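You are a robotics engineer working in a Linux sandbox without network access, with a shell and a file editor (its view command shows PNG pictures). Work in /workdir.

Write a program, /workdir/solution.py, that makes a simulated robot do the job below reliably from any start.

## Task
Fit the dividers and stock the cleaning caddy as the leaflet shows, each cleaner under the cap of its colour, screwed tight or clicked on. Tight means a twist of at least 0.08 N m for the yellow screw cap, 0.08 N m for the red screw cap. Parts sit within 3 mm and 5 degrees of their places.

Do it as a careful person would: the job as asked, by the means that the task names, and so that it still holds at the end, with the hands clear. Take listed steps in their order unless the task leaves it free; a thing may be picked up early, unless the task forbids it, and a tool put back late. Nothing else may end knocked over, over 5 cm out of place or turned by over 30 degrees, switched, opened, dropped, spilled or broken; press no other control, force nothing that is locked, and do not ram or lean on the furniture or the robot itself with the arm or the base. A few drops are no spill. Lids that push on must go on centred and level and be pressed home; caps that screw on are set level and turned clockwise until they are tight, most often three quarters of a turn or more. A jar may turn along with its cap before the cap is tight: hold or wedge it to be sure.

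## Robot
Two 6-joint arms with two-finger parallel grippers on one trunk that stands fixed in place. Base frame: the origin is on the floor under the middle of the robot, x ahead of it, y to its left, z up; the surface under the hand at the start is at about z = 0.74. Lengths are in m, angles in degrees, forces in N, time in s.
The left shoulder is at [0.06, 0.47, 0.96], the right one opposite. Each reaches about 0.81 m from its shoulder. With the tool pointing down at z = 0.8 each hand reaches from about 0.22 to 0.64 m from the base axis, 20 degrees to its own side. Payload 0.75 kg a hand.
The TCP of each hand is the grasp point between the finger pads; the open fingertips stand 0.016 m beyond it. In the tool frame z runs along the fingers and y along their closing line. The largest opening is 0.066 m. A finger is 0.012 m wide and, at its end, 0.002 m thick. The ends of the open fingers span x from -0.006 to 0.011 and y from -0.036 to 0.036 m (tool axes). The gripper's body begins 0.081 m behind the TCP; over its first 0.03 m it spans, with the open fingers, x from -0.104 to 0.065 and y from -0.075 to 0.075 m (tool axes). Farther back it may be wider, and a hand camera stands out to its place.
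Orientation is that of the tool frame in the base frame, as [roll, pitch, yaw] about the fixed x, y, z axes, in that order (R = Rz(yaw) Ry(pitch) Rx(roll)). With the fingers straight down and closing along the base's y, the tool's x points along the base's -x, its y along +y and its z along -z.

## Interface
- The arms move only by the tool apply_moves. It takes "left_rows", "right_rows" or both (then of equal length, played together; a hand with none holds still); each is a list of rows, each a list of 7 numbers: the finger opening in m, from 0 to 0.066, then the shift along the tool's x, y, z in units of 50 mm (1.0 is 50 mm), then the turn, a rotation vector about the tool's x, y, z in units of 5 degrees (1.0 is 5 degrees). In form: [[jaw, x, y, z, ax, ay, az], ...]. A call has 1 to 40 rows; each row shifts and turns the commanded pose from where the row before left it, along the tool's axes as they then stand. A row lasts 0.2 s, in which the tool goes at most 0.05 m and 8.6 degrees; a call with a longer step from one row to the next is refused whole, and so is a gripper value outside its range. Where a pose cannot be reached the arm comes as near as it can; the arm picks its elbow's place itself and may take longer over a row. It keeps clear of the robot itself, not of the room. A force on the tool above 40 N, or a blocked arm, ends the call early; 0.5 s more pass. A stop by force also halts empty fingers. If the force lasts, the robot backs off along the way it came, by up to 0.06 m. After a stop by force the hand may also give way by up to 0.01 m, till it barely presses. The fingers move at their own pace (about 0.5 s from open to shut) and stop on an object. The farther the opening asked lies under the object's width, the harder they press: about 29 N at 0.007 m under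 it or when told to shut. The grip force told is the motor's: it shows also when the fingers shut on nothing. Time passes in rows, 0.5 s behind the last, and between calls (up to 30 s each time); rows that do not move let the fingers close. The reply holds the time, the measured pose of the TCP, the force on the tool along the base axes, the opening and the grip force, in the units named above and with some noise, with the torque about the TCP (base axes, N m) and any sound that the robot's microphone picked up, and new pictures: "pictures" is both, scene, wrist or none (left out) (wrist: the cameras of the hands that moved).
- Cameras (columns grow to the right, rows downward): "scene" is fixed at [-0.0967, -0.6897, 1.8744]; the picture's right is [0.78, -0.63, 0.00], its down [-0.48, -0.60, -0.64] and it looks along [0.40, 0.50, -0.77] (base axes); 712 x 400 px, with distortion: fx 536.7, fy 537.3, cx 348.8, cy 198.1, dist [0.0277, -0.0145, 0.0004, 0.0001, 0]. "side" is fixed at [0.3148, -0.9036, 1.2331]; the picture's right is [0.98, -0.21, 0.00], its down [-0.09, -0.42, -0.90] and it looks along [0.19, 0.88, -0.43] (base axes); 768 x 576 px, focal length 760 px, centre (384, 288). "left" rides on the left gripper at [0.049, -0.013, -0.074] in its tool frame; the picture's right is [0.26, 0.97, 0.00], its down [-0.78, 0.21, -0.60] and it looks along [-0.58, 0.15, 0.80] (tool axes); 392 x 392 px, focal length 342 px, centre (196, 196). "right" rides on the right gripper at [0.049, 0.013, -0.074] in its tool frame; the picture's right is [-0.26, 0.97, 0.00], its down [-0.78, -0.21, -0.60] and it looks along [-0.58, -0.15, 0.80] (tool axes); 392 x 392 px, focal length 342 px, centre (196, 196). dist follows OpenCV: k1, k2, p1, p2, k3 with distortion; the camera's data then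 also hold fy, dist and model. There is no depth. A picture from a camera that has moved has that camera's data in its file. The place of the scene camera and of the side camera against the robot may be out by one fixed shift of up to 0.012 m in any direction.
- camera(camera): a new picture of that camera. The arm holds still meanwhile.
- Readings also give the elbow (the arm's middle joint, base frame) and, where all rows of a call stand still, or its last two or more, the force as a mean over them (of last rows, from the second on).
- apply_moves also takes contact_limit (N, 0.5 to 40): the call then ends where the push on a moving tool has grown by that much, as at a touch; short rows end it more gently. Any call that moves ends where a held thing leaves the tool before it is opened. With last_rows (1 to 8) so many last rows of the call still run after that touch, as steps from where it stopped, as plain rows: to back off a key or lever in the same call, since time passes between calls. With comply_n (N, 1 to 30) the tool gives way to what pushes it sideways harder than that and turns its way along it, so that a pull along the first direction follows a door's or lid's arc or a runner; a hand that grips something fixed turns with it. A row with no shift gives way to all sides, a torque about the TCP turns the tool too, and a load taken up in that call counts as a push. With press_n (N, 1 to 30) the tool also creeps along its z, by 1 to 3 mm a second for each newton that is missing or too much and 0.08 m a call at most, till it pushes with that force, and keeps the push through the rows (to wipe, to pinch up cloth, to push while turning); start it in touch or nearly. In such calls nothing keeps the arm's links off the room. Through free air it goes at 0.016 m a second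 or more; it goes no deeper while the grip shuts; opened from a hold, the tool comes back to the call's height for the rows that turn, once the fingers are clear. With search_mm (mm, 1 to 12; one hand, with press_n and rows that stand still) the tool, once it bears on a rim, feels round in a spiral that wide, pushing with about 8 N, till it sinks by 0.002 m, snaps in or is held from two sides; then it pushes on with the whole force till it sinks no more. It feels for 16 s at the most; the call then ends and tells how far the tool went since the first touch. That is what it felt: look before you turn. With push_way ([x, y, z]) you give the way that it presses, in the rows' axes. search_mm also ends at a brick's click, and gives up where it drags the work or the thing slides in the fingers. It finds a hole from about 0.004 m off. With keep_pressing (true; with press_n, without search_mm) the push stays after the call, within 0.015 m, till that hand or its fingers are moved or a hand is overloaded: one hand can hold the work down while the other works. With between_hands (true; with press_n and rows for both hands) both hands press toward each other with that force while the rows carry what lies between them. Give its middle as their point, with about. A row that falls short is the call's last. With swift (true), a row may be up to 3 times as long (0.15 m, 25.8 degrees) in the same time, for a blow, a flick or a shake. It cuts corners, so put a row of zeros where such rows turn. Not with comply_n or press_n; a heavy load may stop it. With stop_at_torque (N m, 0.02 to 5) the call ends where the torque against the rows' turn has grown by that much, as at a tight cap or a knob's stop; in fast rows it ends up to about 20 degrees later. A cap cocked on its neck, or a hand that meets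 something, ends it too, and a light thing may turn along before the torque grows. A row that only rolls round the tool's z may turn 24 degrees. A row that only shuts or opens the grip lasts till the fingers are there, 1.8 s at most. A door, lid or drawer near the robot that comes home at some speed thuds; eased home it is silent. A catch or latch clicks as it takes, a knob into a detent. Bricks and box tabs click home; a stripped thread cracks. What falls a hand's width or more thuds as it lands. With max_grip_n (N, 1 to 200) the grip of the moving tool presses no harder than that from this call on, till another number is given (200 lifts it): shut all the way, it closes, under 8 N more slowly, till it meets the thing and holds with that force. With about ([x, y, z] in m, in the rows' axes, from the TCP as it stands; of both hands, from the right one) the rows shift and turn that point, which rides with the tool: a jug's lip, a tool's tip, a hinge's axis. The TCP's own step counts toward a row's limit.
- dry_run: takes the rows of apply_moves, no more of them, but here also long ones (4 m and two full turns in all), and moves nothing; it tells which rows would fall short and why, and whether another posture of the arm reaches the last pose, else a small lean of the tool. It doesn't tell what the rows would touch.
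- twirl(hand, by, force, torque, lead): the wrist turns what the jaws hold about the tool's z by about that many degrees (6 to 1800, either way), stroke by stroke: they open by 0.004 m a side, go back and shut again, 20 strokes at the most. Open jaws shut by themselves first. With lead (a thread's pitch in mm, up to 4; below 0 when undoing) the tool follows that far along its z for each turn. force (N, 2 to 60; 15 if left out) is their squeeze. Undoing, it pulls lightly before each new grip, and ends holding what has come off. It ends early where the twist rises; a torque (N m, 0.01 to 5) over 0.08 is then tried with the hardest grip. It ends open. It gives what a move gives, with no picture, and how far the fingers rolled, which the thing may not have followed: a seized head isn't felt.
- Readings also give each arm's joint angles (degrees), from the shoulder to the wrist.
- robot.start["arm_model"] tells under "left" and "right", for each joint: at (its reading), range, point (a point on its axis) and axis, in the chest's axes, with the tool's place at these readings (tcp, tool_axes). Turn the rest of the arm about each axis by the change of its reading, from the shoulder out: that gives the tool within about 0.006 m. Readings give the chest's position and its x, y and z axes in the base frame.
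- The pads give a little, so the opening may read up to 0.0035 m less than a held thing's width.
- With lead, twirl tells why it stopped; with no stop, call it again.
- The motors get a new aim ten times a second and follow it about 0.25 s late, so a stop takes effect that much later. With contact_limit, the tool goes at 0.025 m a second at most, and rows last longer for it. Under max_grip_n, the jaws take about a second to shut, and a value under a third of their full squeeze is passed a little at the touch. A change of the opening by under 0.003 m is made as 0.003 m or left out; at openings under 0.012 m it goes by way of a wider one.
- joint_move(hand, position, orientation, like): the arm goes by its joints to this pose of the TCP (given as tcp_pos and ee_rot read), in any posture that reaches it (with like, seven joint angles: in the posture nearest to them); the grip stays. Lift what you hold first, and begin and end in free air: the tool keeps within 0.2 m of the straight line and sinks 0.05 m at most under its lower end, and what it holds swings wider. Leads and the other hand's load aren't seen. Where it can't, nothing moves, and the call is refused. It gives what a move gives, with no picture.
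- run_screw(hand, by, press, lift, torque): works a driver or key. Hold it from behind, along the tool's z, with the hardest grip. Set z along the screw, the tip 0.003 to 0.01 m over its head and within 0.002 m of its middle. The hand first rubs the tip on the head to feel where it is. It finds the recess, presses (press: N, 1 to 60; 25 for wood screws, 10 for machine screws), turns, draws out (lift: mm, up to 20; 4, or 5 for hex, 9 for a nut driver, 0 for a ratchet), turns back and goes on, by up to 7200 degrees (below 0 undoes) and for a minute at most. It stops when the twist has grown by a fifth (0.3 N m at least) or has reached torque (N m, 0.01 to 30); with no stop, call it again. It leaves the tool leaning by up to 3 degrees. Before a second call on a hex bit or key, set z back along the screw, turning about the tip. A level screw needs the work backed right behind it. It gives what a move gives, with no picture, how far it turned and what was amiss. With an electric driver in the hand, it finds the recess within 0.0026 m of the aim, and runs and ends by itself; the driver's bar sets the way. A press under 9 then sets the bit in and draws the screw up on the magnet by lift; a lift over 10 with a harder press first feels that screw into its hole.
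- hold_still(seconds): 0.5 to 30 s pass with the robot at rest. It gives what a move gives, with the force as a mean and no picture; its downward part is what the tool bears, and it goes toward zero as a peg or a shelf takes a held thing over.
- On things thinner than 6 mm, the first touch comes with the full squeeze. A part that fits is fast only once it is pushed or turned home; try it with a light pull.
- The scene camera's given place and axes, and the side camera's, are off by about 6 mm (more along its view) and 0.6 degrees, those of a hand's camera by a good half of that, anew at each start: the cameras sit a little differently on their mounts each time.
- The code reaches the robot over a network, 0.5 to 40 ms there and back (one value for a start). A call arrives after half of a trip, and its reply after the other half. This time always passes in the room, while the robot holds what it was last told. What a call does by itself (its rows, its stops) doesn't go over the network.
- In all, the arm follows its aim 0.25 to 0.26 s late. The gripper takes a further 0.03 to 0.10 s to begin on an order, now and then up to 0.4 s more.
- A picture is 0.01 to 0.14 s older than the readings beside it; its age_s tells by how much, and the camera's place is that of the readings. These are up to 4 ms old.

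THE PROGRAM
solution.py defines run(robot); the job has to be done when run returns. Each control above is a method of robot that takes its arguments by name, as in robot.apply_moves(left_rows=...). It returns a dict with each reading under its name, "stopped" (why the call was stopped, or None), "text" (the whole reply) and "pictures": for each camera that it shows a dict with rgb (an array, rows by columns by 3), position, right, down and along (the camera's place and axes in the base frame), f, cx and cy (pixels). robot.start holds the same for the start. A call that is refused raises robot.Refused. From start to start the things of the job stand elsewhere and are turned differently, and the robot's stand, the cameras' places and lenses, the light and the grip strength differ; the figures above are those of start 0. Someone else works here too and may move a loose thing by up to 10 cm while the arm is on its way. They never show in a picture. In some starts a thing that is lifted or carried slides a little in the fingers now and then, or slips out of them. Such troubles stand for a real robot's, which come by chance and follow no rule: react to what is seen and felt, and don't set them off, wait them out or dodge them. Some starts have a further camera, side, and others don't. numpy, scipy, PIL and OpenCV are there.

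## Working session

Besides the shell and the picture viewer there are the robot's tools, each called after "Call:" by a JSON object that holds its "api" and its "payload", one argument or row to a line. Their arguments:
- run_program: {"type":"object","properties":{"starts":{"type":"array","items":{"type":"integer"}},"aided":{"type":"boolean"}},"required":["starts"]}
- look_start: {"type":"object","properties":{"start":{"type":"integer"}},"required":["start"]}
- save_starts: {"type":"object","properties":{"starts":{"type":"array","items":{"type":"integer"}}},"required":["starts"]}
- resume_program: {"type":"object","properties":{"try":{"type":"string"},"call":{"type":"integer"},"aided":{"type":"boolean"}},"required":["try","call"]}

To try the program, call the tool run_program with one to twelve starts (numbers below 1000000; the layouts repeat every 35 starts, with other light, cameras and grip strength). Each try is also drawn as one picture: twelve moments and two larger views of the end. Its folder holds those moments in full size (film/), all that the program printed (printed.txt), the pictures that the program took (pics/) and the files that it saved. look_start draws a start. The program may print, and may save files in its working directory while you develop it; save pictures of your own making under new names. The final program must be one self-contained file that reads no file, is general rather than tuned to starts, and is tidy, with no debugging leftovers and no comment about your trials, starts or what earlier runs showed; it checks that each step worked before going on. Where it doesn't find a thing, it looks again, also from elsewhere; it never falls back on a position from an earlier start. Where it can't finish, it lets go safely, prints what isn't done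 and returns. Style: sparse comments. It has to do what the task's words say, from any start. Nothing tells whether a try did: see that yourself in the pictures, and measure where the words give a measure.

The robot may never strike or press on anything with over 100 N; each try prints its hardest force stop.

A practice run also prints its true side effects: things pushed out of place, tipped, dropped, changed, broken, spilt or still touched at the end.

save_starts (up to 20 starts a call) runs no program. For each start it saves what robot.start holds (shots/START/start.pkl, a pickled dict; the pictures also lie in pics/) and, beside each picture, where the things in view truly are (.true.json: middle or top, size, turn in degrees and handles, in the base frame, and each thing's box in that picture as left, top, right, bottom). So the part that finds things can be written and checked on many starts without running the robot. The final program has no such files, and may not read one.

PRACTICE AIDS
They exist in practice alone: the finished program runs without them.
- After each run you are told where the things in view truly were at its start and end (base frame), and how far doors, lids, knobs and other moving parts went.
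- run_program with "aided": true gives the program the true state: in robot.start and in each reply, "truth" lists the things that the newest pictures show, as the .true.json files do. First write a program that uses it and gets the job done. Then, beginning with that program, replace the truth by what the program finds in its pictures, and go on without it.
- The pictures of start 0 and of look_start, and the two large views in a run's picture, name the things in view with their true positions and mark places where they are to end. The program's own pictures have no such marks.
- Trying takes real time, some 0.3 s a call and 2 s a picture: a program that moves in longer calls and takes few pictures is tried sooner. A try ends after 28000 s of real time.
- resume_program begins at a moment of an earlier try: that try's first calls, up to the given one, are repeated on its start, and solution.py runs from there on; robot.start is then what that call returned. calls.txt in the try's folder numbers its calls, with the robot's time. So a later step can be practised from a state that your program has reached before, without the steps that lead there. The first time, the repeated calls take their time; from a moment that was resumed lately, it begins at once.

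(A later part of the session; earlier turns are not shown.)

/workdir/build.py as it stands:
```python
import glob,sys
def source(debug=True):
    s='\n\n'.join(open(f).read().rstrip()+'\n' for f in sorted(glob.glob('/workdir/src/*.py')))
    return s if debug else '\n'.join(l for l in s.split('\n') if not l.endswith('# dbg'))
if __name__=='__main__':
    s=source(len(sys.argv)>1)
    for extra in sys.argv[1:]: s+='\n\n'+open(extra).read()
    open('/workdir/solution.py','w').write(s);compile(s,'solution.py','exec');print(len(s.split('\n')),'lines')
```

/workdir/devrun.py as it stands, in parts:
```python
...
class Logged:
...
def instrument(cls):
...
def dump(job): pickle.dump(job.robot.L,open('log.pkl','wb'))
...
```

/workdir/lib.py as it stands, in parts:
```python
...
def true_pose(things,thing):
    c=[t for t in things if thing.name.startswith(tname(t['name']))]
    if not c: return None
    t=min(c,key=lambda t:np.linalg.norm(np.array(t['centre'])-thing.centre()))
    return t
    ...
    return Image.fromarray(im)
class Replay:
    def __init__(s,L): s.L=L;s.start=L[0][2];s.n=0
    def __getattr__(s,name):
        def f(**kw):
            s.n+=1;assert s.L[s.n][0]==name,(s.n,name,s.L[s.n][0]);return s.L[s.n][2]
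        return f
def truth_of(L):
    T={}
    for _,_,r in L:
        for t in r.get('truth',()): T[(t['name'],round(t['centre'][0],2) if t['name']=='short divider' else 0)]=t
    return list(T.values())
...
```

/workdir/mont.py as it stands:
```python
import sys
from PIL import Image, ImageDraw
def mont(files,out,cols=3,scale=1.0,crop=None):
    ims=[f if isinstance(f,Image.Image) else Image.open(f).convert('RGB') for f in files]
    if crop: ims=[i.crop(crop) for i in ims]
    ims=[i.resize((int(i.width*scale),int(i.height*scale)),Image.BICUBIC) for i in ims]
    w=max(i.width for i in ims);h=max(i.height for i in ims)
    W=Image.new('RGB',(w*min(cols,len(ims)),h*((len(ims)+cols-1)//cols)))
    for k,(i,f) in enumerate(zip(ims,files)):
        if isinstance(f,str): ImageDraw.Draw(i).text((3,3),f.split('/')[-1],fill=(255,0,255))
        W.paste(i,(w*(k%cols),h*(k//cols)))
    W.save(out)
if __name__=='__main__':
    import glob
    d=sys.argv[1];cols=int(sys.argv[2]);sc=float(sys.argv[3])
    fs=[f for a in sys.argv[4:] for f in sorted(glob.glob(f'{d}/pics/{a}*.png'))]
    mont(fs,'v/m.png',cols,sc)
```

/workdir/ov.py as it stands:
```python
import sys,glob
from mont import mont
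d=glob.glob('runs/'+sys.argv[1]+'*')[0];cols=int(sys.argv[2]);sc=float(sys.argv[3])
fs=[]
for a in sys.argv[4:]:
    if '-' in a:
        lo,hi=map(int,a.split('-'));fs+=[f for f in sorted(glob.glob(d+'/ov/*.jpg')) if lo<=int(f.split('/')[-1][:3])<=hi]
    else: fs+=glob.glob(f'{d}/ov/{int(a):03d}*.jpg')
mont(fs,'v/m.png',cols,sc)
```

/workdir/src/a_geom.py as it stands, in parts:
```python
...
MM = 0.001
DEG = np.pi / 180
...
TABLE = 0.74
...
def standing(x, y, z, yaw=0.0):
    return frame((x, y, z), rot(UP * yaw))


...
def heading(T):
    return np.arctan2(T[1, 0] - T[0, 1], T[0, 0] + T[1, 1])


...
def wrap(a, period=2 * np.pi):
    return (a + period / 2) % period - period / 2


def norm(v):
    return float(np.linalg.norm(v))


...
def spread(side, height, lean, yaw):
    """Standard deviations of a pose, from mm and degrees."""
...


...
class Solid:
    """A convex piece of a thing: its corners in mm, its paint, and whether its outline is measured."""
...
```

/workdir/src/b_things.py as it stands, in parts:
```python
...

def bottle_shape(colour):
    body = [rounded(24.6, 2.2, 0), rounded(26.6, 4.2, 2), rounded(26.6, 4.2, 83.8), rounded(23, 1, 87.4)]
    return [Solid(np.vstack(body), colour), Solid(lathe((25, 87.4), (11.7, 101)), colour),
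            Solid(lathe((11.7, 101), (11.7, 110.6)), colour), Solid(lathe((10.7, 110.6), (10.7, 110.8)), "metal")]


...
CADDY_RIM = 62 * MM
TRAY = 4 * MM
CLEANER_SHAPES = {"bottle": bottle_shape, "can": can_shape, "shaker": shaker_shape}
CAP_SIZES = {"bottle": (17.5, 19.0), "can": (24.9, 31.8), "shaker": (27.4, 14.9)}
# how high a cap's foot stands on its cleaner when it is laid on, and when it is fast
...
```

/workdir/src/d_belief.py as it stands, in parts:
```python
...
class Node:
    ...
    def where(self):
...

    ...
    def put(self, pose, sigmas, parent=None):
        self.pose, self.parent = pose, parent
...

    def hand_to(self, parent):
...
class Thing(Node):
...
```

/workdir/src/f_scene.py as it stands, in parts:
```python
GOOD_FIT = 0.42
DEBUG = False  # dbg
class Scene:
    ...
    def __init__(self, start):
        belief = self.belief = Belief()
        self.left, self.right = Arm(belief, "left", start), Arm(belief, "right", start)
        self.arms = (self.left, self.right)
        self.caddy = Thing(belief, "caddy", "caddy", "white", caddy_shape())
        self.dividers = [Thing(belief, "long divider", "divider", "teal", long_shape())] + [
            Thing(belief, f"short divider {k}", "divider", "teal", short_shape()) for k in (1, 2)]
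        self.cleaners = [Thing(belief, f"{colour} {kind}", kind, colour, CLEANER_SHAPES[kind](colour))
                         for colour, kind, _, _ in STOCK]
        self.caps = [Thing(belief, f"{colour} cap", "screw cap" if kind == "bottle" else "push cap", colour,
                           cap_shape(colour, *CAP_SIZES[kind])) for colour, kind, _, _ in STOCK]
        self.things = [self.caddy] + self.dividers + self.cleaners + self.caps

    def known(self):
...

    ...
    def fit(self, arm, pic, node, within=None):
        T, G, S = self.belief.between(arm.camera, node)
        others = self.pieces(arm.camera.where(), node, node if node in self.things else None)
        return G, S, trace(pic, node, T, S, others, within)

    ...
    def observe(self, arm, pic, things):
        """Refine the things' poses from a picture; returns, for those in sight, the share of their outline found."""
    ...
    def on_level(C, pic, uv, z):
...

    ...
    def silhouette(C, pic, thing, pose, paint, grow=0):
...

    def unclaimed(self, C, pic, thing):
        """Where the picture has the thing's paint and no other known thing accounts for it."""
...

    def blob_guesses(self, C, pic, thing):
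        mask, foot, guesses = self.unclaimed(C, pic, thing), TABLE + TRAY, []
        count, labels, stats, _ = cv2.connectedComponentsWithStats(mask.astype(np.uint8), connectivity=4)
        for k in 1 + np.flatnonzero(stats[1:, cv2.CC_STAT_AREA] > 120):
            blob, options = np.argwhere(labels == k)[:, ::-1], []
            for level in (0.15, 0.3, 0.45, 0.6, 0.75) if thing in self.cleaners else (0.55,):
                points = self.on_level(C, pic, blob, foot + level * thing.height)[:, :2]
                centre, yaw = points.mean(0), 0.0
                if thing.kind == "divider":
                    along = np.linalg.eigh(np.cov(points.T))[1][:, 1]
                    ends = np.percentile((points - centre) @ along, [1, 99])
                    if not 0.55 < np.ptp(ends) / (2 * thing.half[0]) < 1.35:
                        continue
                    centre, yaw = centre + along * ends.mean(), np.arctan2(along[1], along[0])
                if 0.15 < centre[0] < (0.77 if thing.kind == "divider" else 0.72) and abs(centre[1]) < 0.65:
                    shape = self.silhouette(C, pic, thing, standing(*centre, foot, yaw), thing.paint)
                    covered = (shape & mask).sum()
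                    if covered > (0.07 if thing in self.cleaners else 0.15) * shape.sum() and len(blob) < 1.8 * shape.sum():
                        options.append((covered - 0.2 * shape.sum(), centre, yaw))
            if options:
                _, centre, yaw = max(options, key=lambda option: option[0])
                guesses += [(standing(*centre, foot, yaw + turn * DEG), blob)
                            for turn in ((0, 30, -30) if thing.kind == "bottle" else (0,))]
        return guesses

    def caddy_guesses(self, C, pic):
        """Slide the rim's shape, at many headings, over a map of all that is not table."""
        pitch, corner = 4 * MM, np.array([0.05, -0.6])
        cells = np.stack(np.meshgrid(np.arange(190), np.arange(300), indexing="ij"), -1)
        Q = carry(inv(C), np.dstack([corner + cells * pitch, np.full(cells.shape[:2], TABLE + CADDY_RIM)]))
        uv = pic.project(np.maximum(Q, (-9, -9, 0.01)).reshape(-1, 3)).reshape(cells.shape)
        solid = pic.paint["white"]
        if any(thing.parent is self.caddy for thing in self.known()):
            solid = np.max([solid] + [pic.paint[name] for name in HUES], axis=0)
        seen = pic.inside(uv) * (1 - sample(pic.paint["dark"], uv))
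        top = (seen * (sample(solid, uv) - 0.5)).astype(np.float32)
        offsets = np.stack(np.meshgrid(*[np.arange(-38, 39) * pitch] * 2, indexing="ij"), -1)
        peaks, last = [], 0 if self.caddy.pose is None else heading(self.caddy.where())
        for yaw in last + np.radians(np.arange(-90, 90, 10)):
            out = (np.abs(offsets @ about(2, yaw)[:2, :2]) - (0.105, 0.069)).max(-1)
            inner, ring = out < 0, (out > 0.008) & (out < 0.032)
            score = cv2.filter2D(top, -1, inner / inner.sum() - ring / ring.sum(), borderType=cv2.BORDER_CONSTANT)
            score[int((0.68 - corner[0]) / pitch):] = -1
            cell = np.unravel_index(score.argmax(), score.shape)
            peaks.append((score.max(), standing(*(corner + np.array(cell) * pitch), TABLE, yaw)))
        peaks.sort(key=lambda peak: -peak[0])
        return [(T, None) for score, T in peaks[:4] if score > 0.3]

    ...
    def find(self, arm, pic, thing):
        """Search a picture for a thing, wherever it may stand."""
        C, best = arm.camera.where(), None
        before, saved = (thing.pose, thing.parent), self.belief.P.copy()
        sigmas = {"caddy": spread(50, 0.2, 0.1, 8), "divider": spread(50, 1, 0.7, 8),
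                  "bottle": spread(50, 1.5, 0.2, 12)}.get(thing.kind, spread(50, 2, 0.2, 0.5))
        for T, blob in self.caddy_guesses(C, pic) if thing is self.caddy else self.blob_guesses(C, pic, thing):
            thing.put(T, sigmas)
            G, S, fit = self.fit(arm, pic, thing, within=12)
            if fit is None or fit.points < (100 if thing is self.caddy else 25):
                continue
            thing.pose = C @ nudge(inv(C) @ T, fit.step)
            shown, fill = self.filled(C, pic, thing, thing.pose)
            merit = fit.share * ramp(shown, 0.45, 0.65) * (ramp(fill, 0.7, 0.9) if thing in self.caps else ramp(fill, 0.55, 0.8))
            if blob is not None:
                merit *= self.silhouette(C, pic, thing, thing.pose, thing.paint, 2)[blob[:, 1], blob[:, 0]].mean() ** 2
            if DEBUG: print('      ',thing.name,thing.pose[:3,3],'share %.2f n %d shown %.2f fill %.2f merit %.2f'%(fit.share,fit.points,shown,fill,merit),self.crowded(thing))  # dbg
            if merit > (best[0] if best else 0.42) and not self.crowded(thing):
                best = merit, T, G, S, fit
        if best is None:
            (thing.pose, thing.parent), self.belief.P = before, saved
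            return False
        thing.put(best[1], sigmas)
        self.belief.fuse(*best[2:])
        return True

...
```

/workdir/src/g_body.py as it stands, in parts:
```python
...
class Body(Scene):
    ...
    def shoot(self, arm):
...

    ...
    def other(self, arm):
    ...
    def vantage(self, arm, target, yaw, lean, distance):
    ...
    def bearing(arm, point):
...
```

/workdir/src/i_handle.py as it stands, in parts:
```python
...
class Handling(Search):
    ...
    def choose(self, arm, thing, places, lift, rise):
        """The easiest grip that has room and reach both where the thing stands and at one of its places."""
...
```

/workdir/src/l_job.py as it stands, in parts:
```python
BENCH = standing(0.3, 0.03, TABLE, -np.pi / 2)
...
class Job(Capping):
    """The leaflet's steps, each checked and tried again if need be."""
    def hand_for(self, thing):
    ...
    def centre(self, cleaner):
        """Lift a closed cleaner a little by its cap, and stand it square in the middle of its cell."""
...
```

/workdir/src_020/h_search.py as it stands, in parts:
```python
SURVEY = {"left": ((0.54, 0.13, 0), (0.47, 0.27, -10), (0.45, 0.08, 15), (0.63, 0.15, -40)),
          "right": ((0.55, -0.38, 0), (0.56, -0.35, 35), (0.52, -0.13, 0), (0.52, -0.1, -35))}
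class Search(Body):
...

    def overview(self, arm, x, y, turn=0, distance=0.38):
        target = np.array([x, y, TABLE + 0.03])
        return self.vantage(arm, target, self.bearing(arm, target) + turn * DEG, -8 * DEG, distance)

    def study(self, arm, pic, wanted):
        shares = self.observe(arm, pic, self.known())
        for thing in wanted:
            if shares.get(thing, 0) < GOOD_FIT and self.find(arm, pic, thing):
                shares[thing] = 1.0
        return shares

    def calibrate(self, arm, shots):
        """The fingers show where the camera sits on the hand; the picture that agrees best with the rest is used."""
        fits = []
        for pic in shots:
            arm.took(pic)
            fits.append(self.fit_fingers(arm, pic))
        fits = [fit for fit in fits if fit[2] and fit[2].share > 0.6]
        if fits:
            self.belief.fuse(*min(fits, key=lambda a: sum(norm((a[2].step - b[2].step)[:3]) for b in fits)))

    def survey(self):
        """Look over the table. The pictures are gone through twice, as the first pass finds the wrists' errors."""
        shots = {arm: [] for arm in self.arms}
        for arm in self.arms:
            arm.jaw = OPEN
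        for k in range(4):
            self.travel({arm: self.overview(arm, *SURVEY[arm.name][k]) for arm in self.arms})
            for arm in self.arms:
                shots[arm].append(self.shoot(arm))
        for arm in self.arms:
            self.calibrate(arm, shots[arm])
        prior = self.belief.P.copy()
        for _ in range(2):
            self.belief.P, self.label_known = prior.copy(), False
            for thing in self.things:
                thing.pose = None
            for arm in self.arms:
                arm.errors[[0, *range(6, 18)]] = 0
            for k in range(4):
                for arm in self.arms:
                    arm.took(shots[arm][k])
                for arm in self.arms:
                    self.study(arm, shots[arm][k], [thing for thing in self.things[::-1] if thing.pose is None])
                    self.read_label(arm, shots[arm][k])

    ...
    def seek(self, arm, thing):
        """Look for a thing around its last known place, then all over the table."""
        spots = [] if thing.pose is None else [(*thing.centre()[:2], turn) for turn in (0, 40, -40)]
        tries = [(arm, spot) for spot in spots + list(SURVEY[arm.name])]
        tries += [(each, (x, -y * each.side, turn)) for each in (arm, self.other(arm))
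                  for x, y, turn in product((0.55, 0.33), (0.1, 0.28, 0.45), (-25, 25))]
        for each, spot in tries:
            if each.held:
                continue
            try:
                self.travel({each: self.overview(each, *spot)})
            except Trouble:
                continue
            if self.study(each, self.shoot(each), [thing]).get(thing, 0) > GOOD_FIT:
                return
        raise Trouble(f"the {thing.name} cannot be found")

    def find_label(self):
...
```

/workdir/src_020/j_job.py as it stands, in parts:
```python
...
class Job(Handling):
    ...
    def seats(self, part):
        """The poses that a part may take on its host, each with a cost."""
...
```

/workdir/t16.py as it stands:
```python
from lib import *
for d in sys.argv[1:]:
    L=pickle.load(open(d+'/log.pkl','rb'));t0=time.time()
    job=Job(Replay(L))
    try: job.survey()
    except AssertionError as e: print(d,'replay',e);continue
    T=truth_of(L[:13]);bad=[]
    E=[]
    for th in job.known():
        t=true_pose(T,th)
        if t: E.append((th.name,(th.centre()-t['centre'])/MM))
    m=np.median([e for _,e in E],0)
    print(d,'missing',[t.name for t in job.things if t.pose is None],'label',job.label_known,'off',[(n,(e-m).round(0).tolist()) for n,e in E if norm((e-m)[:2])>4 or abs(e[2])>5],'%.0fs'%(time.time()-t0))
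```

Call:
{"api": "run_program", "payload": {
  "starts": [11],
  "aided": true
}}

```text
start 11: the program ran to its end; ended at 515 s after 495 calls; force stops 0; side effects: none; picture: runs/021_start11/film.png
truly, at the start (base frame, m): cleaning caddy middle [0.55, -0.137, 0.771], turned -14.0 degrees; long divider middle [0.718, 0.17, 0.772], turned -90.0 degrees; short divider middle [0.678, 0.17, 0.772], turned -90.0 degrees; short divider middle [0.638, 0.17, 0.772], turned -90.0 degrees; yellow bottle middle [0.542, -0.455, 0.8], turned -90.0 degrees; blue can middle [0.542, -0.295, 0.807], turned -90.0 degrees; orange can middle [0.638, -0.375, 0.807], turned -90.0 degrees; green shaker middle [0.638, -0.455, 0.792], turned -90.0 degrees; purple shaker middle [0.638, -0.295, 0.792], turned -90.0 degrees; red bottle middle [0.542, -0.375, 0.8], turned -90.0 degrees; yellow screw cap middle [0.498, 0.17, 0.753], turned -90.0 degrees; blue spray cap middle [0.576, 0.092, 0.76], turned -90.0 degrees; orange spray cap middle [0.508, 0.341, 0.756], turned -108.0 degrees; green shaker lid middle [0.576, 0.17, 0.751], turned -90.0 degrees; purple shaker lid middle [0.498, 0.092, 0.751], turned -90.0 degrees; red screw cap middle [0.576, 0.248, 0.753], turned -90.0 degrees
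truly, at the end (base frame, m): cleaning caddy middle [0.55, -0.137, 0.771], turned -14.0 degrees; long divider middle [0.718, 0.17, 0.772], turned -90.0 degrees; short divider middle [0.678, 0.17, 0.772], turned -90.0 degrees; short divider middle [0.638, 0.17, 0.772], turned -90.0 degrees; yellow bottle middle [0.542, -0.455, 0.8], turned -90.0 degrees; blue can middle [0.542, -0.295, 0.807], turned -90.0 degrees; orange can middle [0.638, -0.375, 0.807], turned -90.0 degrees; green shaker middle [0.638, -0.455, 0.792], turned -90.0 degrees; purple shaker middle [0.638, -0.295, 0.792], turned -90.0 degrees; red bottle middle [0.542, -0.375, 0.8], turned -90.0 degrees; yellow screw cap middle [0.498, 0.17, 0.753], turned -90.0 degrees; blue spray cap middle [0.576, 0.092, 0.76], turned -90.0 degrees; orange spray cap middle [0.508, 0.341, 0.756], turned -108.0 degrees; green shaker lid middle [0.576, 0.17, 0.751], turned -90.0 degrees; purple shaker lid middle [0.498, 0.092, 0.751], turned -90.0 degrees; red screw cap middle [0.576, 0.248, 0.753], turned -90.0 degrees
=== prepare caddy False call 482 t 504.9
[483] 506s 1  l [0.2186, 0.3672, 1.0175] w0.066 g0.0 F[-1.6, 1.4, -0.8]  
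[484] 507s 3  l [0.22, 0.3656, 1.0555] w0.066 g0.0 F[-0.2, 0.7, -1.4]  
        miss [  1.15  -1.49   8.19  -0.82  -1.52   0.45]
[485] 508s joint_move  l [0.22, 0.3656, 1.0558] w0.066 g0.1 F[1.8, -0.3, 0.1]  
[486] 508s 1  l [0.2203, 0.3655, 1.0558] w0.066 g0.0 F[2.3, -1.0, 0.8]  
[487] 509s 1  r [0.1909, -0.4709, 1.0227] w0.066 g0.0 F[2.4, 0.5, 1.2]  
[488] 510s 3  r [0.1923, -0.4718, 1.0509] w0.066 g0.2 F[-1.5, 0.7, -1.1]  
        miss [  1.50  -0.77  -1.64  -0.33   0.61   0.24]
[489] 511s joint_move  r [0.1926, -0.4715, 1.0511] w0.066 g0.0 F[0.2, -0.5, 1.0]  
[490] 512s 1  r [0.1926, -0.4715, 1.0511] w0.066 g0.1 F[-0.7, -0.1, 0.3]  
[491] 513s 6  l [0.3019, 0.3399, 0.998] w0.066 g0.0 F[-2.6, 0.8, -1.0]  
[492] 515s 5  r [0.3024, -0.3165, 0.9972] w0.066 g0.1 F[-1.8, -1.0, -0.8]  
JUDGE caddy [0.55, -0.137, 0.771] -14.0 est [  0.55  -0.15   0.77] -15.127020110225128
UNDONE ['find the things', 'bring the caddy to the work place', 'fit the long divider', 'fit the short divider 1', 'fit the short divider 2', 'stock the yellow bottle', 'stock the blue can', 'stock the orange can', 'stock the green shaker', 'stock the purple shaker', 'stock the red bottle', 'close the yellow bottle', 'close the blue can', 'close the orange can', 'close the green shaker', 'close the purple shaker', 'close the red bottle', 'check the stocked caddy']
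```

```bash
cd /workdir && grep trouble runs/021*/quiet.txt; grep sees runs/021*/quiet.txt | sed -n 9,24p | cut -c1-220; ls runs/021*/ov | head -20 | tr '\n' ' '; python3 ov.py 021 4 0.75 12-20
```

```text
trouble: the short divider 1 cannot be found
trouble: the short divider 1 cannot be found
trouble: the short divider 1 cannot be found
trouble: the short divider 1 cannot be found
trouble: the short divider 1 cannot be found
trouble: the short divider 1 cannot be found
   [12] left sees 
   [12] right sees 
   [12] left sees yellow_cap:1.00 blue_cap:1.00 green_cap:0.97 purple_cap:0.91
   [12] right sees yellow_bot:0.72 blue_can:0.61 orange_can:0.80 green_shak:0.77 purple_sha:0.90 red_bottle:0.84
   [12] left sees caddy:0.70 yellow_cap:1.00 blue_cap:0.97 green_cap:0.95 purple_cap:0.94
   [12] right sees caddy:0.89 blue_can:0.76 red_bottle:1.00 blue_cap:0.94
   [12] left sees caddy:0.35 yellow_cap:0.97 blue_cap:0.95 green_cap:0.88 purple_cap:0.86
   [12] right sees caddy:0.67 purple_sha:0.94
   [14] left sees caddy:0.97 short_divi:0.60 yellow_cap:0.89 blue_cap:0.97 orange_cap:1.00 green_cap:0.89 purple_cap:0.82
   [16] left sees caddy:0.95 long_divid:0.65 short_divi:0.61 yellow_cap:0.96 blue_cap:0.97 orange_cap:0.94 green_cap:0.92 purple_cap:0.82
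   [18] left sees caddy:0.97 long_divid:0.58 short_divi:0.56 yellow_cap:1.00 blue_cap:1.00 orange_cap:1.00 green_cap:0.94 purple_cap:0.91 red_cap:1.00
   [20] left sees caddy:0.76 long_divid:0.80 short_divi:0.71 yellow_cap:1.00 blue_cap:1.00 green_cap:0.93 purple_cap:0.91
   [22] left sees caddy:0.35 long_divid:0.45 short_divi:0.83 yellow_cap:0.97 blue_cap:0.95 green_cap:0.88 purple_cap:0.96 red_cap:0.97
   [24] left sees caddy:0.74 long_divid:0.67 short_divi:0.80 yellow_cap:0.69 blue_cap:0.82 orange_cap:1.00 green_cap:0.85 purple_cap:0.82 red_cap:0.97
   [27] left sees caddy:0.98 long_divid:0.79 short_divi:0.65 yellow_cap:0.97 blue_cap:0.97 green_cap:0.94 purple_cap:0.93
   [29] left sees caddy:0.74 long_divid:0.62 short_divi:0.60 yellow_cap:0.92 blue_cap:1.00 orange_cap:0.95 green_cap:0.91 purple_cap:0.96 red_cap:1.00
012l.jpg 012r.jpg 014l.jpg 016l.jpg 018l.jpg 020l.jpg 022l.jpg 024l.jpg 027l.jpg 029l.jpg 031l.jpg 033l.jpg 035l.jpg 037l.jpg 039l.jpg 041l.jpg 043l.jpg 045l.jpg 047l.jpg 049r.jpg 
```

View /workdir/v/m.png

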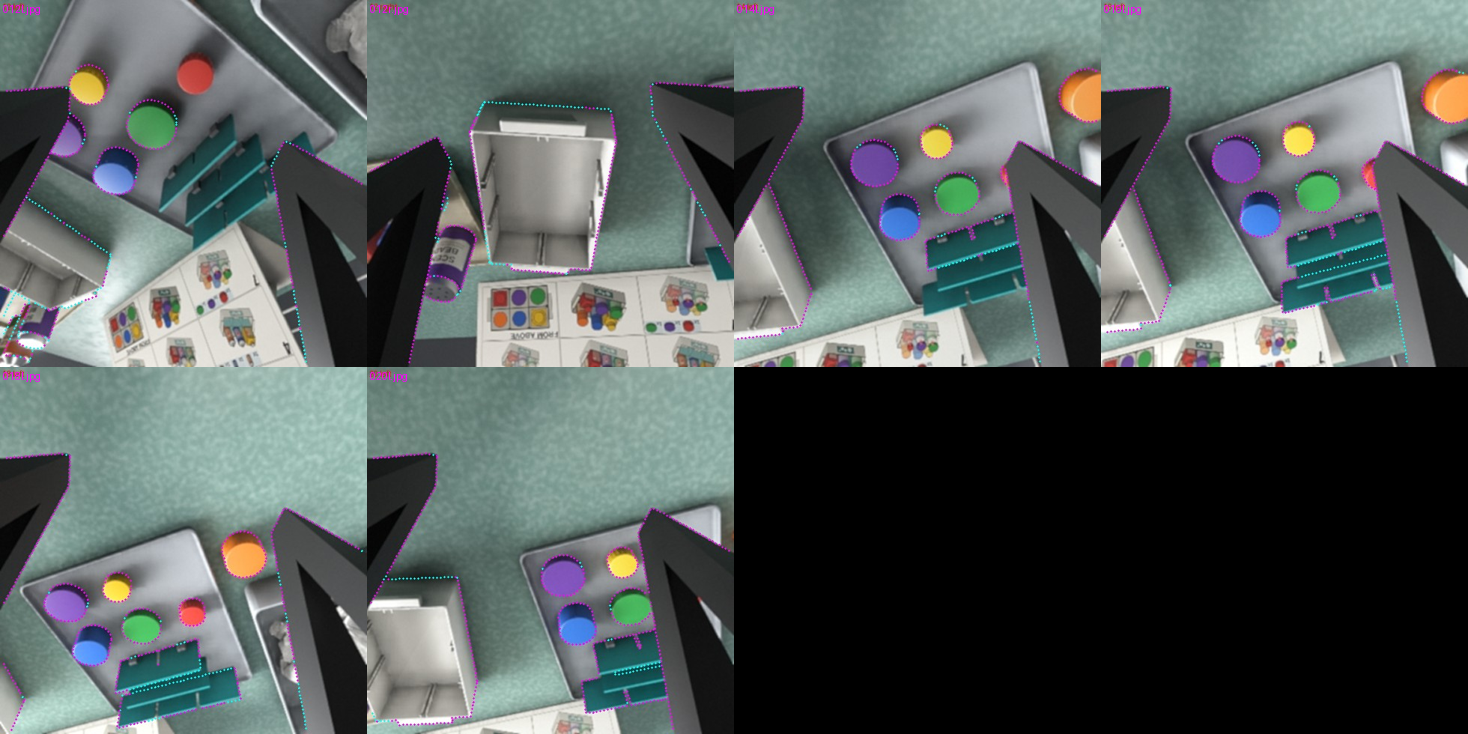

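```bash
cd /workdir && python3 - <<'E'
def sub(f,a,b):
    s=open(f).read();assert s.count(a)==1,(f,a,s.count(a));open(f,'w').write(s.replace(a,b))
sub('src/h_search.py','''SURVEY = {"left": ((0.54, 0.13, 0), (0.47, 0.27, -10), (0.45, 0.08, 15), (0.63, 0.15, -40)),''',
'''# views over the table: the point in their middle, and the hand's turn and lean in degrees
SURVEY = {"left": ((0.54, 0.13, 0), (0.47, 0.27, -10), (0.45, 0.08, 15), (0.65, 0.15, -45, 10)),''')
sub('src/h_search.py','''    def overview(self, arm, x, y, turn=0, distance=0.38):
        target = np.array([x, y, TABLE + 0.03])
        return self.vantage(arm, target, self.bearing(arm, target) + turn * DEG, -8 * DEG, distance)''',
'''    def overview(self, arm, x, y, turn=0, lean=-8):
        target = np.array([x, y, TABLE + 0.03])
        return self.vantage(arm, target, self.bearing(arm, target) + turn * DEG, lean * DEG, 0.38)''')
sub('src/h_search.py','''        tries = [(arm, spot) for spot in spots + list(SURVEY[arm.name])]
''','''        for row in self.dividers if thing in self.dividers else ():
            if row.pose is not None and row.parent is None:  # dividers show apart only from their ends
                turn = wrap(heading(row.pose) - self.bearing(arm, row.centre()), np.pi) / DEG
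                spots += [(*row.centre()[:2], turn + more, 10) for more in (5, 22)]
        tries = [(arm, spot) for spot in spots + list(SURVEY[arm.name])]
''')
sub('src/h_search.py','''            if self.study(each, self.shoot(each), [thing]).get(thing, 0) > GOOD_FIT:''',
'''            wanted = dict.fromkeys([thing] + [other for other in self.things if other.pose is None])
            if self.study(each, self.shoot(each), wanted).get(thing, 0) > GOOD_FIT:''')
sub('src/f_scene.py','''                    if not 0.55 < np.ptp(ends) / (2 * thing.half[0]) < 1.35:''',
'''                    slant = thing.height * abs((centre - C[:2, 3]) @ along) / (C[2, 3] - foot - level * thing.height)
                    if not 0.55 < np.ptp(ends) / (2 * thing.half[0] + slant) < 1.2:''')
E
cat > x2.py <<'E'
def run(robot):
    instrument(Job);job=Job(Logged(robot))
    out=sys.stdout;sys.stdout=open('quiet.txt','w')
    try:
        job.survey();m=[t.name for t in job.things if t.pose is None];cam=job.left.camera.where()[:3,3]
        for thing in job.things:
            if thing.pose is None: job.seek(job.hand_for(thing),thing)
        job.find_label()
    except Trouble as e: m.append(str(e))
    finally: dump(job);sys.stdout=out
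    T=truth_of(job.robot.L);E=[(th.name,(th.centre()-true_pose(T,th)['centre'])/MM) for th in job.known() if true_pose(T,th)]
    med=np.median([e for _,e in E],0)
    print('missing',m,'calls',job.robot.n,'cam',cam,'off',[(n,(e-med).round(0).tolist()) for n,e in E if norm((e-med)[:2])>8 or abs(e[2])>5])
    for th in job.things[:1]+job.things[1:10]:
        try:
            if th is job.caddy:
                turn=wrap(heading(BENCH)-heading(th.where()))
                g,p=job.choose(job.right,th,[(200*s,standing(*BENCH[:3,3]+(.05*s,-.1*s,0),heading(BENCH)-s*turn)) for s in(0,.3,.6,1)],.03,.03);th.pose=BENCH
            else: g,p=job.choose(job.hand_for(th),th,[(c,job.caddy.where()@s) for c,s in job.seats(th)],.04 if th in job.dividers else .03,.075)
            print(th.name[:9],'%.0f'%g.cost,end='; ')
            if th is not job.caddy: th.pose=p
        except Trouble as e: print(e,end='; ')
E
python3 build.py devrun.py x2.py
```

```text
1925 lines
```

Call:
{"api": "run_program", "payload": {
  "starts": [11,25,15],
  "aided": true
}}

```text
start 11: the program ran to its end; ended at 15 s after 14 calls; force stops 0; side effects: none; picture: runs/022_start11/film.png
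truly, at the start (base frame, m): cleaning caddy middle [0.55, -0.137, 0.771], turned -14.0 degrees; long divider middle [0.718, 0.17, 0.772], turned -90.0 degrees; short divider middle [0.678, 0.17, 0.772], turned -90.0 degrees; short divider middle [0.638, 0.17, 0.772], turned -90.0 degrees; yellow bottle middle [0.542, -0.455, 0.8], turned -90.0 degrees; blue can middle [0.542, -0.295, 0.807], turned -90.0 degrees; orange can middle [0.638, -0.375, 0.807], turned -90.0 degrees; green shaker middle [0.638, -0.455, 0.792], turned -90.0 degrees; purple shaker middle [0.638, -0.295, 0.792], turned -90.0 degrees; red bottle middle [0.542, -0.375, 0.8], turned -90.0 degrees; yellow screw cap middle [0.498, 0.17, 0.753], turned -90.0 degrees; blue spray cap middle [0.576, 0.092, 0.76], turned -90.0 degrees; orange spray cap middle [0.508, 0.341, 0.756], turned -108.0 degrees; green shaker lid middle [0.576, 0.17, 0.751], turned -90.0 degrees; purple shaker lid middle [0.498, 0.092, 0.751], turned -90.0 degrees; red screw cap middle [0.576, 0.248, 0.753], turned -90.0 degrees
truly, at the end (base frame, m): cleaning caddy middle [0.55, -0.137, 0.771], turned -14.0 degrees; long divider middle [0.718, 0.17, 0.772], turned -90.0 degrees; short divider middle [0.678, 0.17, 0.772], turned -90.0 degrees; short divider middle [0.638, 0.17, 0.772], turned -90.0 degrees; yellow bottle middle [0.542, -0.455, 0.8], turned -90.0 degrees; blue can middle [0.542, -0.295, 0.807], turned -90.0 degrees; orange can middle [0.638, -0.375, 0.807], turned -90.0 degrees; green shaker middle [0.638, -0.455, 0.792], turned -90.0 degrees; purple shaker middle [0.638, -0.295, 0.792], turned -90.0 degrees; red bottle middle [0.542, -0.375, 0.8], turned -90.0 degrees; yellow screw cap middle [0.498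, 0.17, 0.753], turned -90.0 degrees; blue spray cap middle [0.576, 0.092, 0.76], turned -90.0 degrees; orange spray cap middle [0.508, 0.341, 0.756], turned -108.0 degrees; green shaker lid middle [0.576, 0.17, 0.751], turned -90.0 degrees; purple shaker lid middle [0.498, 0.092, 0.751], turned -90.0 degrees; red screw cap middle [0.576, 0.248, 0.753], turned -90.0 degrees
missing ['long divider', 'short divider 1'] calls 14 cam [  0.53   0.39   1.03] off [('yellow bottle', [-8.0, -0.0, -0.0]), ('green shaker', [-9.0, -2.0, -1.0])]
caddy 0; long divi 79; short div 53; short div 28; yellow bo 38; blue can 2; orange ca 7; green sha 16; purple sh 11; red bottl 7;

start 25: the program ran to its end; ended at 17 s after 16 calls; force stops 0; side effects: none; picture: runs/022_start25/film.png
truly, at the start (base frame, m): cleaning caddy middle [0.515, -0.082, 0.771], turned -162.0 degrees; long divider middle [0.718, 0.17, 0.772], turned -90.0 degrees; short divider middle [0.678, 0.17, 0.772], turned -90.0 degrees; short divider middle [0.638, 0.17, 0.772], turned -90.0 degrees; yellow bottle middle [0.542, -0.455, 0.8], turned -90.0 degrees; blue can middle [0.542, -0.295, 0.807], turned -90.0 degrees; orange can middle [0.638, -0.375, 0.807], turned -90.0 degrees; green shaker middle [0.638, -0.455, 0.792], turned -90.0 degrees; purple shaker middle [0.638, -0.295, 0.792], turned -90.0 degrees; red bottle middle [0.542, -0.375, 0.8], turned -90.0 degrees; yellow screw cap middle [0.498, 0.17, 0.753], turned -90.0 degrees; blue spray cap middle [0.576, 0.092, 0.76], turned -90.0 degrees; orange spray cap middle [0.498, 0.248, 0.76], turned -90.0 degrees; green shaker lid middle [0.576, 0.17, 0.751], turned -90.0 degrees; purple shaker lid middle [0.498, 0.092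, 0.751], turned -90.0 degrees; red screw cap middle [0.576, 0.248, 0.753], turned -90.0 degrees
truly, at the end (base frame, m): cleaning caddy middle [0.515, -0.082, 0.771], turned -162.0 degrees; long divider middle [0.718, 0.17, 0.772], turned -90.0 degrees; short divider middle [0.678, 0.17, 0.772], turned -90.0 degrees; short divider middle [0.638, 0.17, 0.772], turned -90.0 degrees; yellow bottle middle [0.542, -0.455, 0.8], turned -90.0 degrees; blue can middle [0.542, -0.295, 0.807], turned -90.0 degrees; orange can middle [0.638, -0.375, 0.807], turned -90.0 degrees; green shaker middle [0.638, -0.455, 0.792], turned -90.0 degrees; purple shaker middle [0.638, -0.295, 0.792], turned -90.0 degrees; red bottle middle [0.542, -0.375, 0.8], turned -90.0 degrees; yellow screw cap middle [0.498, 0.17, 0.753], turned -90.0 degrees; blue spray cap middle [0.576, 0.092, 0.76], turned -90.0 degrees; orange spray cap middle [0.498, 0.248, 0.76], turned -90.0 degrees; green shaker lid middle [0.576, 0.17, 0.751], turned -90.0 degrees; purple shaker lid middle [0.498, 0.092, 0.751], turned -90.0 degrees; red screw cap middle [0.576, 0.248, 0.753], turned -90.0 degrees
missing ['long divider', 'short divider 1'] calls 16 cam [  0.52   0.40   1.04] off [('yellow bottle', [16.0, -5.0, 1.0]), ('blue can', [14.0, -4.0, -0.0]), ('orange can', [15.0, -4.0, 1.0]), ('green shaker', [16.0, -3.0, -0.0]), ('purple shaker', [14.0, -3.0, -0.0]), ('red bottle', [15.0, -5.0, 1.0])]
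caddy 0; long divi 73; short div 47; short div 23; yellow bo 38; blue can 2; orange ca 12; green sha 16; purple sh 13; red bottl 7;

start 15: the program crashed; ended at 82 s after 73 calls; force stops 0; side effects: none; picture: runs/022_start15/film.png
truly, at the start (base frame, m): cleaning caddy middle [0.454, -0.174, 0.771], turned -19.0 degrees; long divider middle [0.668, 0.12, 0.772], turned -90.0 degrees; short divider middle [0.628, 0.12, 0.772], turned -90.0 degrees; short divider middle [0.588, 0.12, 0.772], turned -90.0 degrees; yellow bottle middle [0.492, -0.505, 0.8], turned -90.0 degrees; blue can middle [0.492, -0.345, 0.807], turned -90.0 degrees; orange can middle [0.588, -0.425, 0.807], turned -90.0 degrees; green shaker middle [0.588, -0.505, 0.792], turned -90.0 degrees; purple shaker middle [0.588, -0.345, 0.792], turned -90.0 degrees; red bottle middle [0.492, -0.425, 0.8], turned -90.0 degrees; yellow screw cap middle [0.457, 0.134, 0.753], turned 105.0 degrees; blue spray cap middle [0.526, 0.042, 0.76], turned -90.0 degrees; orange spray cap middle [0.464, 0.278, 0.756], turned 134.0 degrees; green shaker lid middle [0.526, 0.12, 0.751], turned -90.0 degrees; purple shaker lid middle [0.448, 0.042, 0.751], turned -90.0 degrees; red screw cap middle [0.526, 0.198, 0.753], turned -90.0 degrees
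truly, at the end (base frame, m): cleaning caddy middle [0.454, -0.174, 0.771], turned -19.0 degrees; long divider middle [0.668, 0.12, 0.772], turned -90.0 degrees; short divider middle [0.628, 0.12, 0.772], turned -90.0 degrees; short divider middle [0.588, 0.12, 0.772], turned -90.0 degrees; yellow bottle middle [0.492, -0.505, 0.8], turned -90.0 degrees; blue can middle [0.492, -0.345, 0.807], turned -90.0 degrees; orange can middle [0.588, -0.425, 0.807], turned -90.0 degrees; green shaker middle [0.588, -0.505, 0.792], turned -90.0 degrees; purple shaker middle [0.588, -0.345, 0.792], turned -90.0 degrees; red bottle middle [0.492, -0.425, 0.8], turned -90.0 degrees; yellow screw cap middle [0.457, 0.134, 0.753], turned 105.0 degrees; blue spray cap middle [0.526, 0.042, 0.76], turned -90.0 degrees; orange spray cap middle [0.464, 0.278, 0.756], turned 134.0 degrees; green shaker lid middle [0.526, 0.12, 0.751], turned -90.0 degrees; purple shaker lid middle [0.448, 0.042, 0.751], turned -90.0 degrees; red screw cap middle [0.526, 0.198, 0.753], turned -90.0 degrees
missing ['long divider', 'short divider 1', 'the long divider cannot be found'] calls 73 cam [  0.53   0.41   1.04] off [('short divider 2', [40.0, 35.0, 0.0])]
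caddy 0; Traceback (most recent call last):
  File "<frozen runpy>", line 203, in _run_module_as_main
  File "<frozen runpy>", line 88, in _run_code
  File "solution.py", line 1921, in run
    else: g,p=job.choose(job.hand_for(th),th,[(c,job.caddy.where()@s) for c,s in job.seats(th)],.04 if th in job.dividers else .03,.075)
              ~~~~~~~~~~^^^^^^^^^^^^^^^^^^^^^^^^^^^^^^^^^^^^^^^^^^^^^^^^^^^^^^^^^^^^^^^^^^^^^^^^^^^^^^^^^^^^^^^^^^^^^^^^^^^^^^^^^^^^^^^^
  File "solution.py", line 1288, in choose
    tool = T @ grip.tool
           ~~^~~~~~~~~~~
ValueError: matmul: Input operand 0 does not have enough dimensions (has 0, gufunc core with signature (n?,k),(k,m?)->(n?,m?) requires 1)
```

```bash
cd /workdir && python3 - <<'E'
def sub(f,a,b):
    s=open(f).read();assert s.count(a)==1,(f,a,s.count(a));open(f,'w').write(s.replace(a,b))
sub('src/h_search.py','''        for row in self.dividers if thing in self.dividers else ():
            if row.pose is not None and row.parent is None:  # dividers show apart only from their ends
                turn = wrap(heading(row.pose) - self.bearing(arm, row.centre()), np.pi) / DEG
                spots += [(*row.centre()[:2], turn + more, 10) for more in (5, 22)]
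''','')
sub('src/h_search.py','''        shares = self.observe(arm, pic, self.known())
        for thing in wanted:
''','''        if all(divider.pose is None for divider in self.dividers):
            self.find_rack(arm, pic)
        shares = self.observe(arm, pic, self.known())
        for thing in wanted:
''')
sub('src/h_search.py','''    def calibrate(''','''    def find_rack(self, arm, pic):
        """In their tray's clips the dividers hide each other's borders, so they are first found as one."""
        if self.find(arm, pic, self.rack):
            for divider, y in zip(self.dividers, CLIPS):
                divider.put(standing(0, y * MM, 0), spread(1.5, 0.5, 0.7, 0.5), self.rack)
                divider.hand_to(None)

    def calibrate(''')
sub('src/h_search.py','''                    self.study(arm, shots[arm][k], [thing for thing in self.things[::-1] if thing.pose is None])
''','''                    self.study(arm, shots[arm][k], [thing for thing in self.caps + self.cleaners + [self.caddy]
                                                    if thing.pose is None])
''')
sub('src/h_search.py','''[other for other in self.things if other.pose is None])''','''[other for other in self.caps + self.cleaners if other.pose is None])''')
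sub('src/b_things.py','''def bottle_shape(''','''def rack_shape():
    return [Solid(solid.verts / MM + (0, y, 0), "teal")
            for shape, y in zip((long_shape, short_shape, short_shape), CLIPS) for solid in shape()]


def bottle_shape(''')
sub('src/b_things.py','''TRAY = 4 * MM
''','''TRAY = 4 * MM
CLIPS = (-40, 0, 40)
''')
sub('src/f_scene.py','''        self.things = [self.caddy]''','''        self.rack = Thing(belief, "rack", "rack", "teal", rack_shape())
        self.things = [self.caddy]''')
sub('src/f_scene.py','node if node in self.things else None)','node if isinstance(node, Thing) else None)')
sub('src/f_scene.py','''    def caddy_guesses(''','''    def rack_guesses(self, C, pic):
        """Slide the rack's shape, at many headings, over each large patch of its paint."""
        mask, foot, peaks = self.unclaimed(C, pic, self.rack), TABLE + TRAY, []
        vote = (np.where(mask, 1, -1) * (1 - pic.paint["dark"])).astype(np.float32)
        vote = cv2.copyMakeBorder(cv2.resize(vote, None, fx=0.5, fy=0.5, interpolation=cv2.INTER_AREA), *[24] * 4, 0)
        _, _, stats, middles = cv2.connectedComponentsWithStats(mask.astype(np.uint8))
        for uv in middles[1:][stats[1:, cv2.CC_STAT_AREA] > 700]:
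            for yaw in np.radians(np.arange(0, 360, 12)):
                at = uv
                for _ in range(2):
                    pose = standing(*self.on_level(C, pic, at, foot + 0.03)[0, :2], foot, yaw)
                    shape = self.silhouette(C, pic, self.rack, pose, "teal")[::2, ::2].astype(np.float32)
                    _, score, _, shift = cv2.minMaxLoc(cv2.matchTemplate(vote, shape, cv2.TM_CCORR))
                    at = at + 2 * (np.array(shift) - 24)
                peaks.append((score, standing(*self.on_level(C, pic, at, foot + 0.03)[0, :2], foot, yaw)))
        peaks.sort(key=lambda peak: -peak[0])
        return [(T, np.argwhere(mask & self.silhouette(C, pic, self.rack, T, "teal", 20))[:, ::-1])
                for score, T in peaks[:3] if score > 300]

    def caddy_guesses(''')
sub('src/f_scene.py','''"divider": spread(50, 1, 0.7, 8),
''','''"divider": spread(50, 1, 0.7, 8), "rack": spread(50, 0.5, 0.2, 6),
''')
sub('src/f_scene.py','''        for T, blob in self.caddy_guesses(C, pic) if thing is self.caddy else self.blob_guesses(C, pic, thing):
''','''        guesses = (self.caddy_guesses(C, pic) if thing is self.caddy else self.rack_guesses(C, pic) if thing is self.rack
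                   else self.blob_guesses(C, pic, thing))
        for T, blob in guesses:
''')
sub('src/f_scene.py','''(100 if thing is self.caddy else 25)''','''(100 if thing in (self.caddy, self.rack) else 25)''')
s=open('t16.py').read()
s=s.replace("    job=Job(Replay(L))","    job=Job(Replay(L));DEBUG='-v' in sys.argv").replace("for d in sys.argv[1:]:","for d in [a for a in sys.argv[1:] if a!='-v']:").replace("norm((e-m)[:2])>4","norm((e-m)[:2])>(5 if 'div' in n else 18)")
open('t16.py','w').write(s)
s=open('lib.py').read()
s=s.replace("class Replay:\n","class Replay:\n    Refused=KeyError\n")
open('lib.py','w').write(s)
E
python3 t16.py runs/009_start* runs/01[1-59]* runs/02* 2>&1 | tail -30;  python3 t16.py -v runs/022_start15 runs/022_start11 | grep -E "rack|runs"
```

```text
   refit caddy 0.48 -> 0.66 [ -2.68  -5.13  -3.41   0.36  -0.03   0.23]
   refit caddy 0.36 -> 0.55 [-10.17  -1.43  -0.46   0.10  -0.16   0.48]
runs/009_start1 missing [] label True off [] 6s
runs/009_start2 missing [] label True off [] 7s
runs/009_start4 missing [] label True off [] 7s
runs/009_start5 missing [] label False off [('long divider', [-1.0, 5.0, -0.0])] 6s
runs/009_start7 missing [] label True off [] 5s
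runs/009_start9 missing [] label True off [] 5s
   refit caddy 0.37 -> 0.66 [ -9.94  -1.33  -0.49   0.11  -0.45   0.66]
   refit long divider 0.49 -> 0.88 [  6.08   1.12   0.28  -0.45  -0.00  -0.39]
runs/011_start1 missing [] label True off [] 5s
Traceback (most recent call last):
  File "/workdir/t16.py", line 4, in <module>
    job=Job(Replay(L));DEBUG='-v' in sys.argv
  File "/workdir/src/j_place.py", line 5, in __init__
    super().__init__(robot)
    ~~~~~~~~~~~~~~~~^^^^^^^
  File "/workdir/src/h_search.py", line 10, in __init__
    super().__init__(robot)
    ~~~~~~~~~~~~~~~~^^^^^^^
  File "/workdir/src/g_body.py", line 33, in __init__
    super().__init__(robot.start)
    ~~~~~~~~~~~~~~~~^^^^^^^^^^^^^
  File "/workdir/src/f_scene.py", line 10, in __init__
    self.left, self.right = Arm(belief, "left", start), Arm(belief, "right", start)
                            ~~~^^^^^^^^^^^^^^^^^^^^^^^
  File "/workdir/src/e_arm.py", line 31, in __init__
    self.mount = inv(self.read) @ Picture(start["pictures"][name]).given
                                          ~~~~~~~~~~~~~~~~~^^^^^^
KeyError: 'left'
runs/022_start15 missing [] label True off [] 6s
runs/022_start11 missing [] label True off [] 5s
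```

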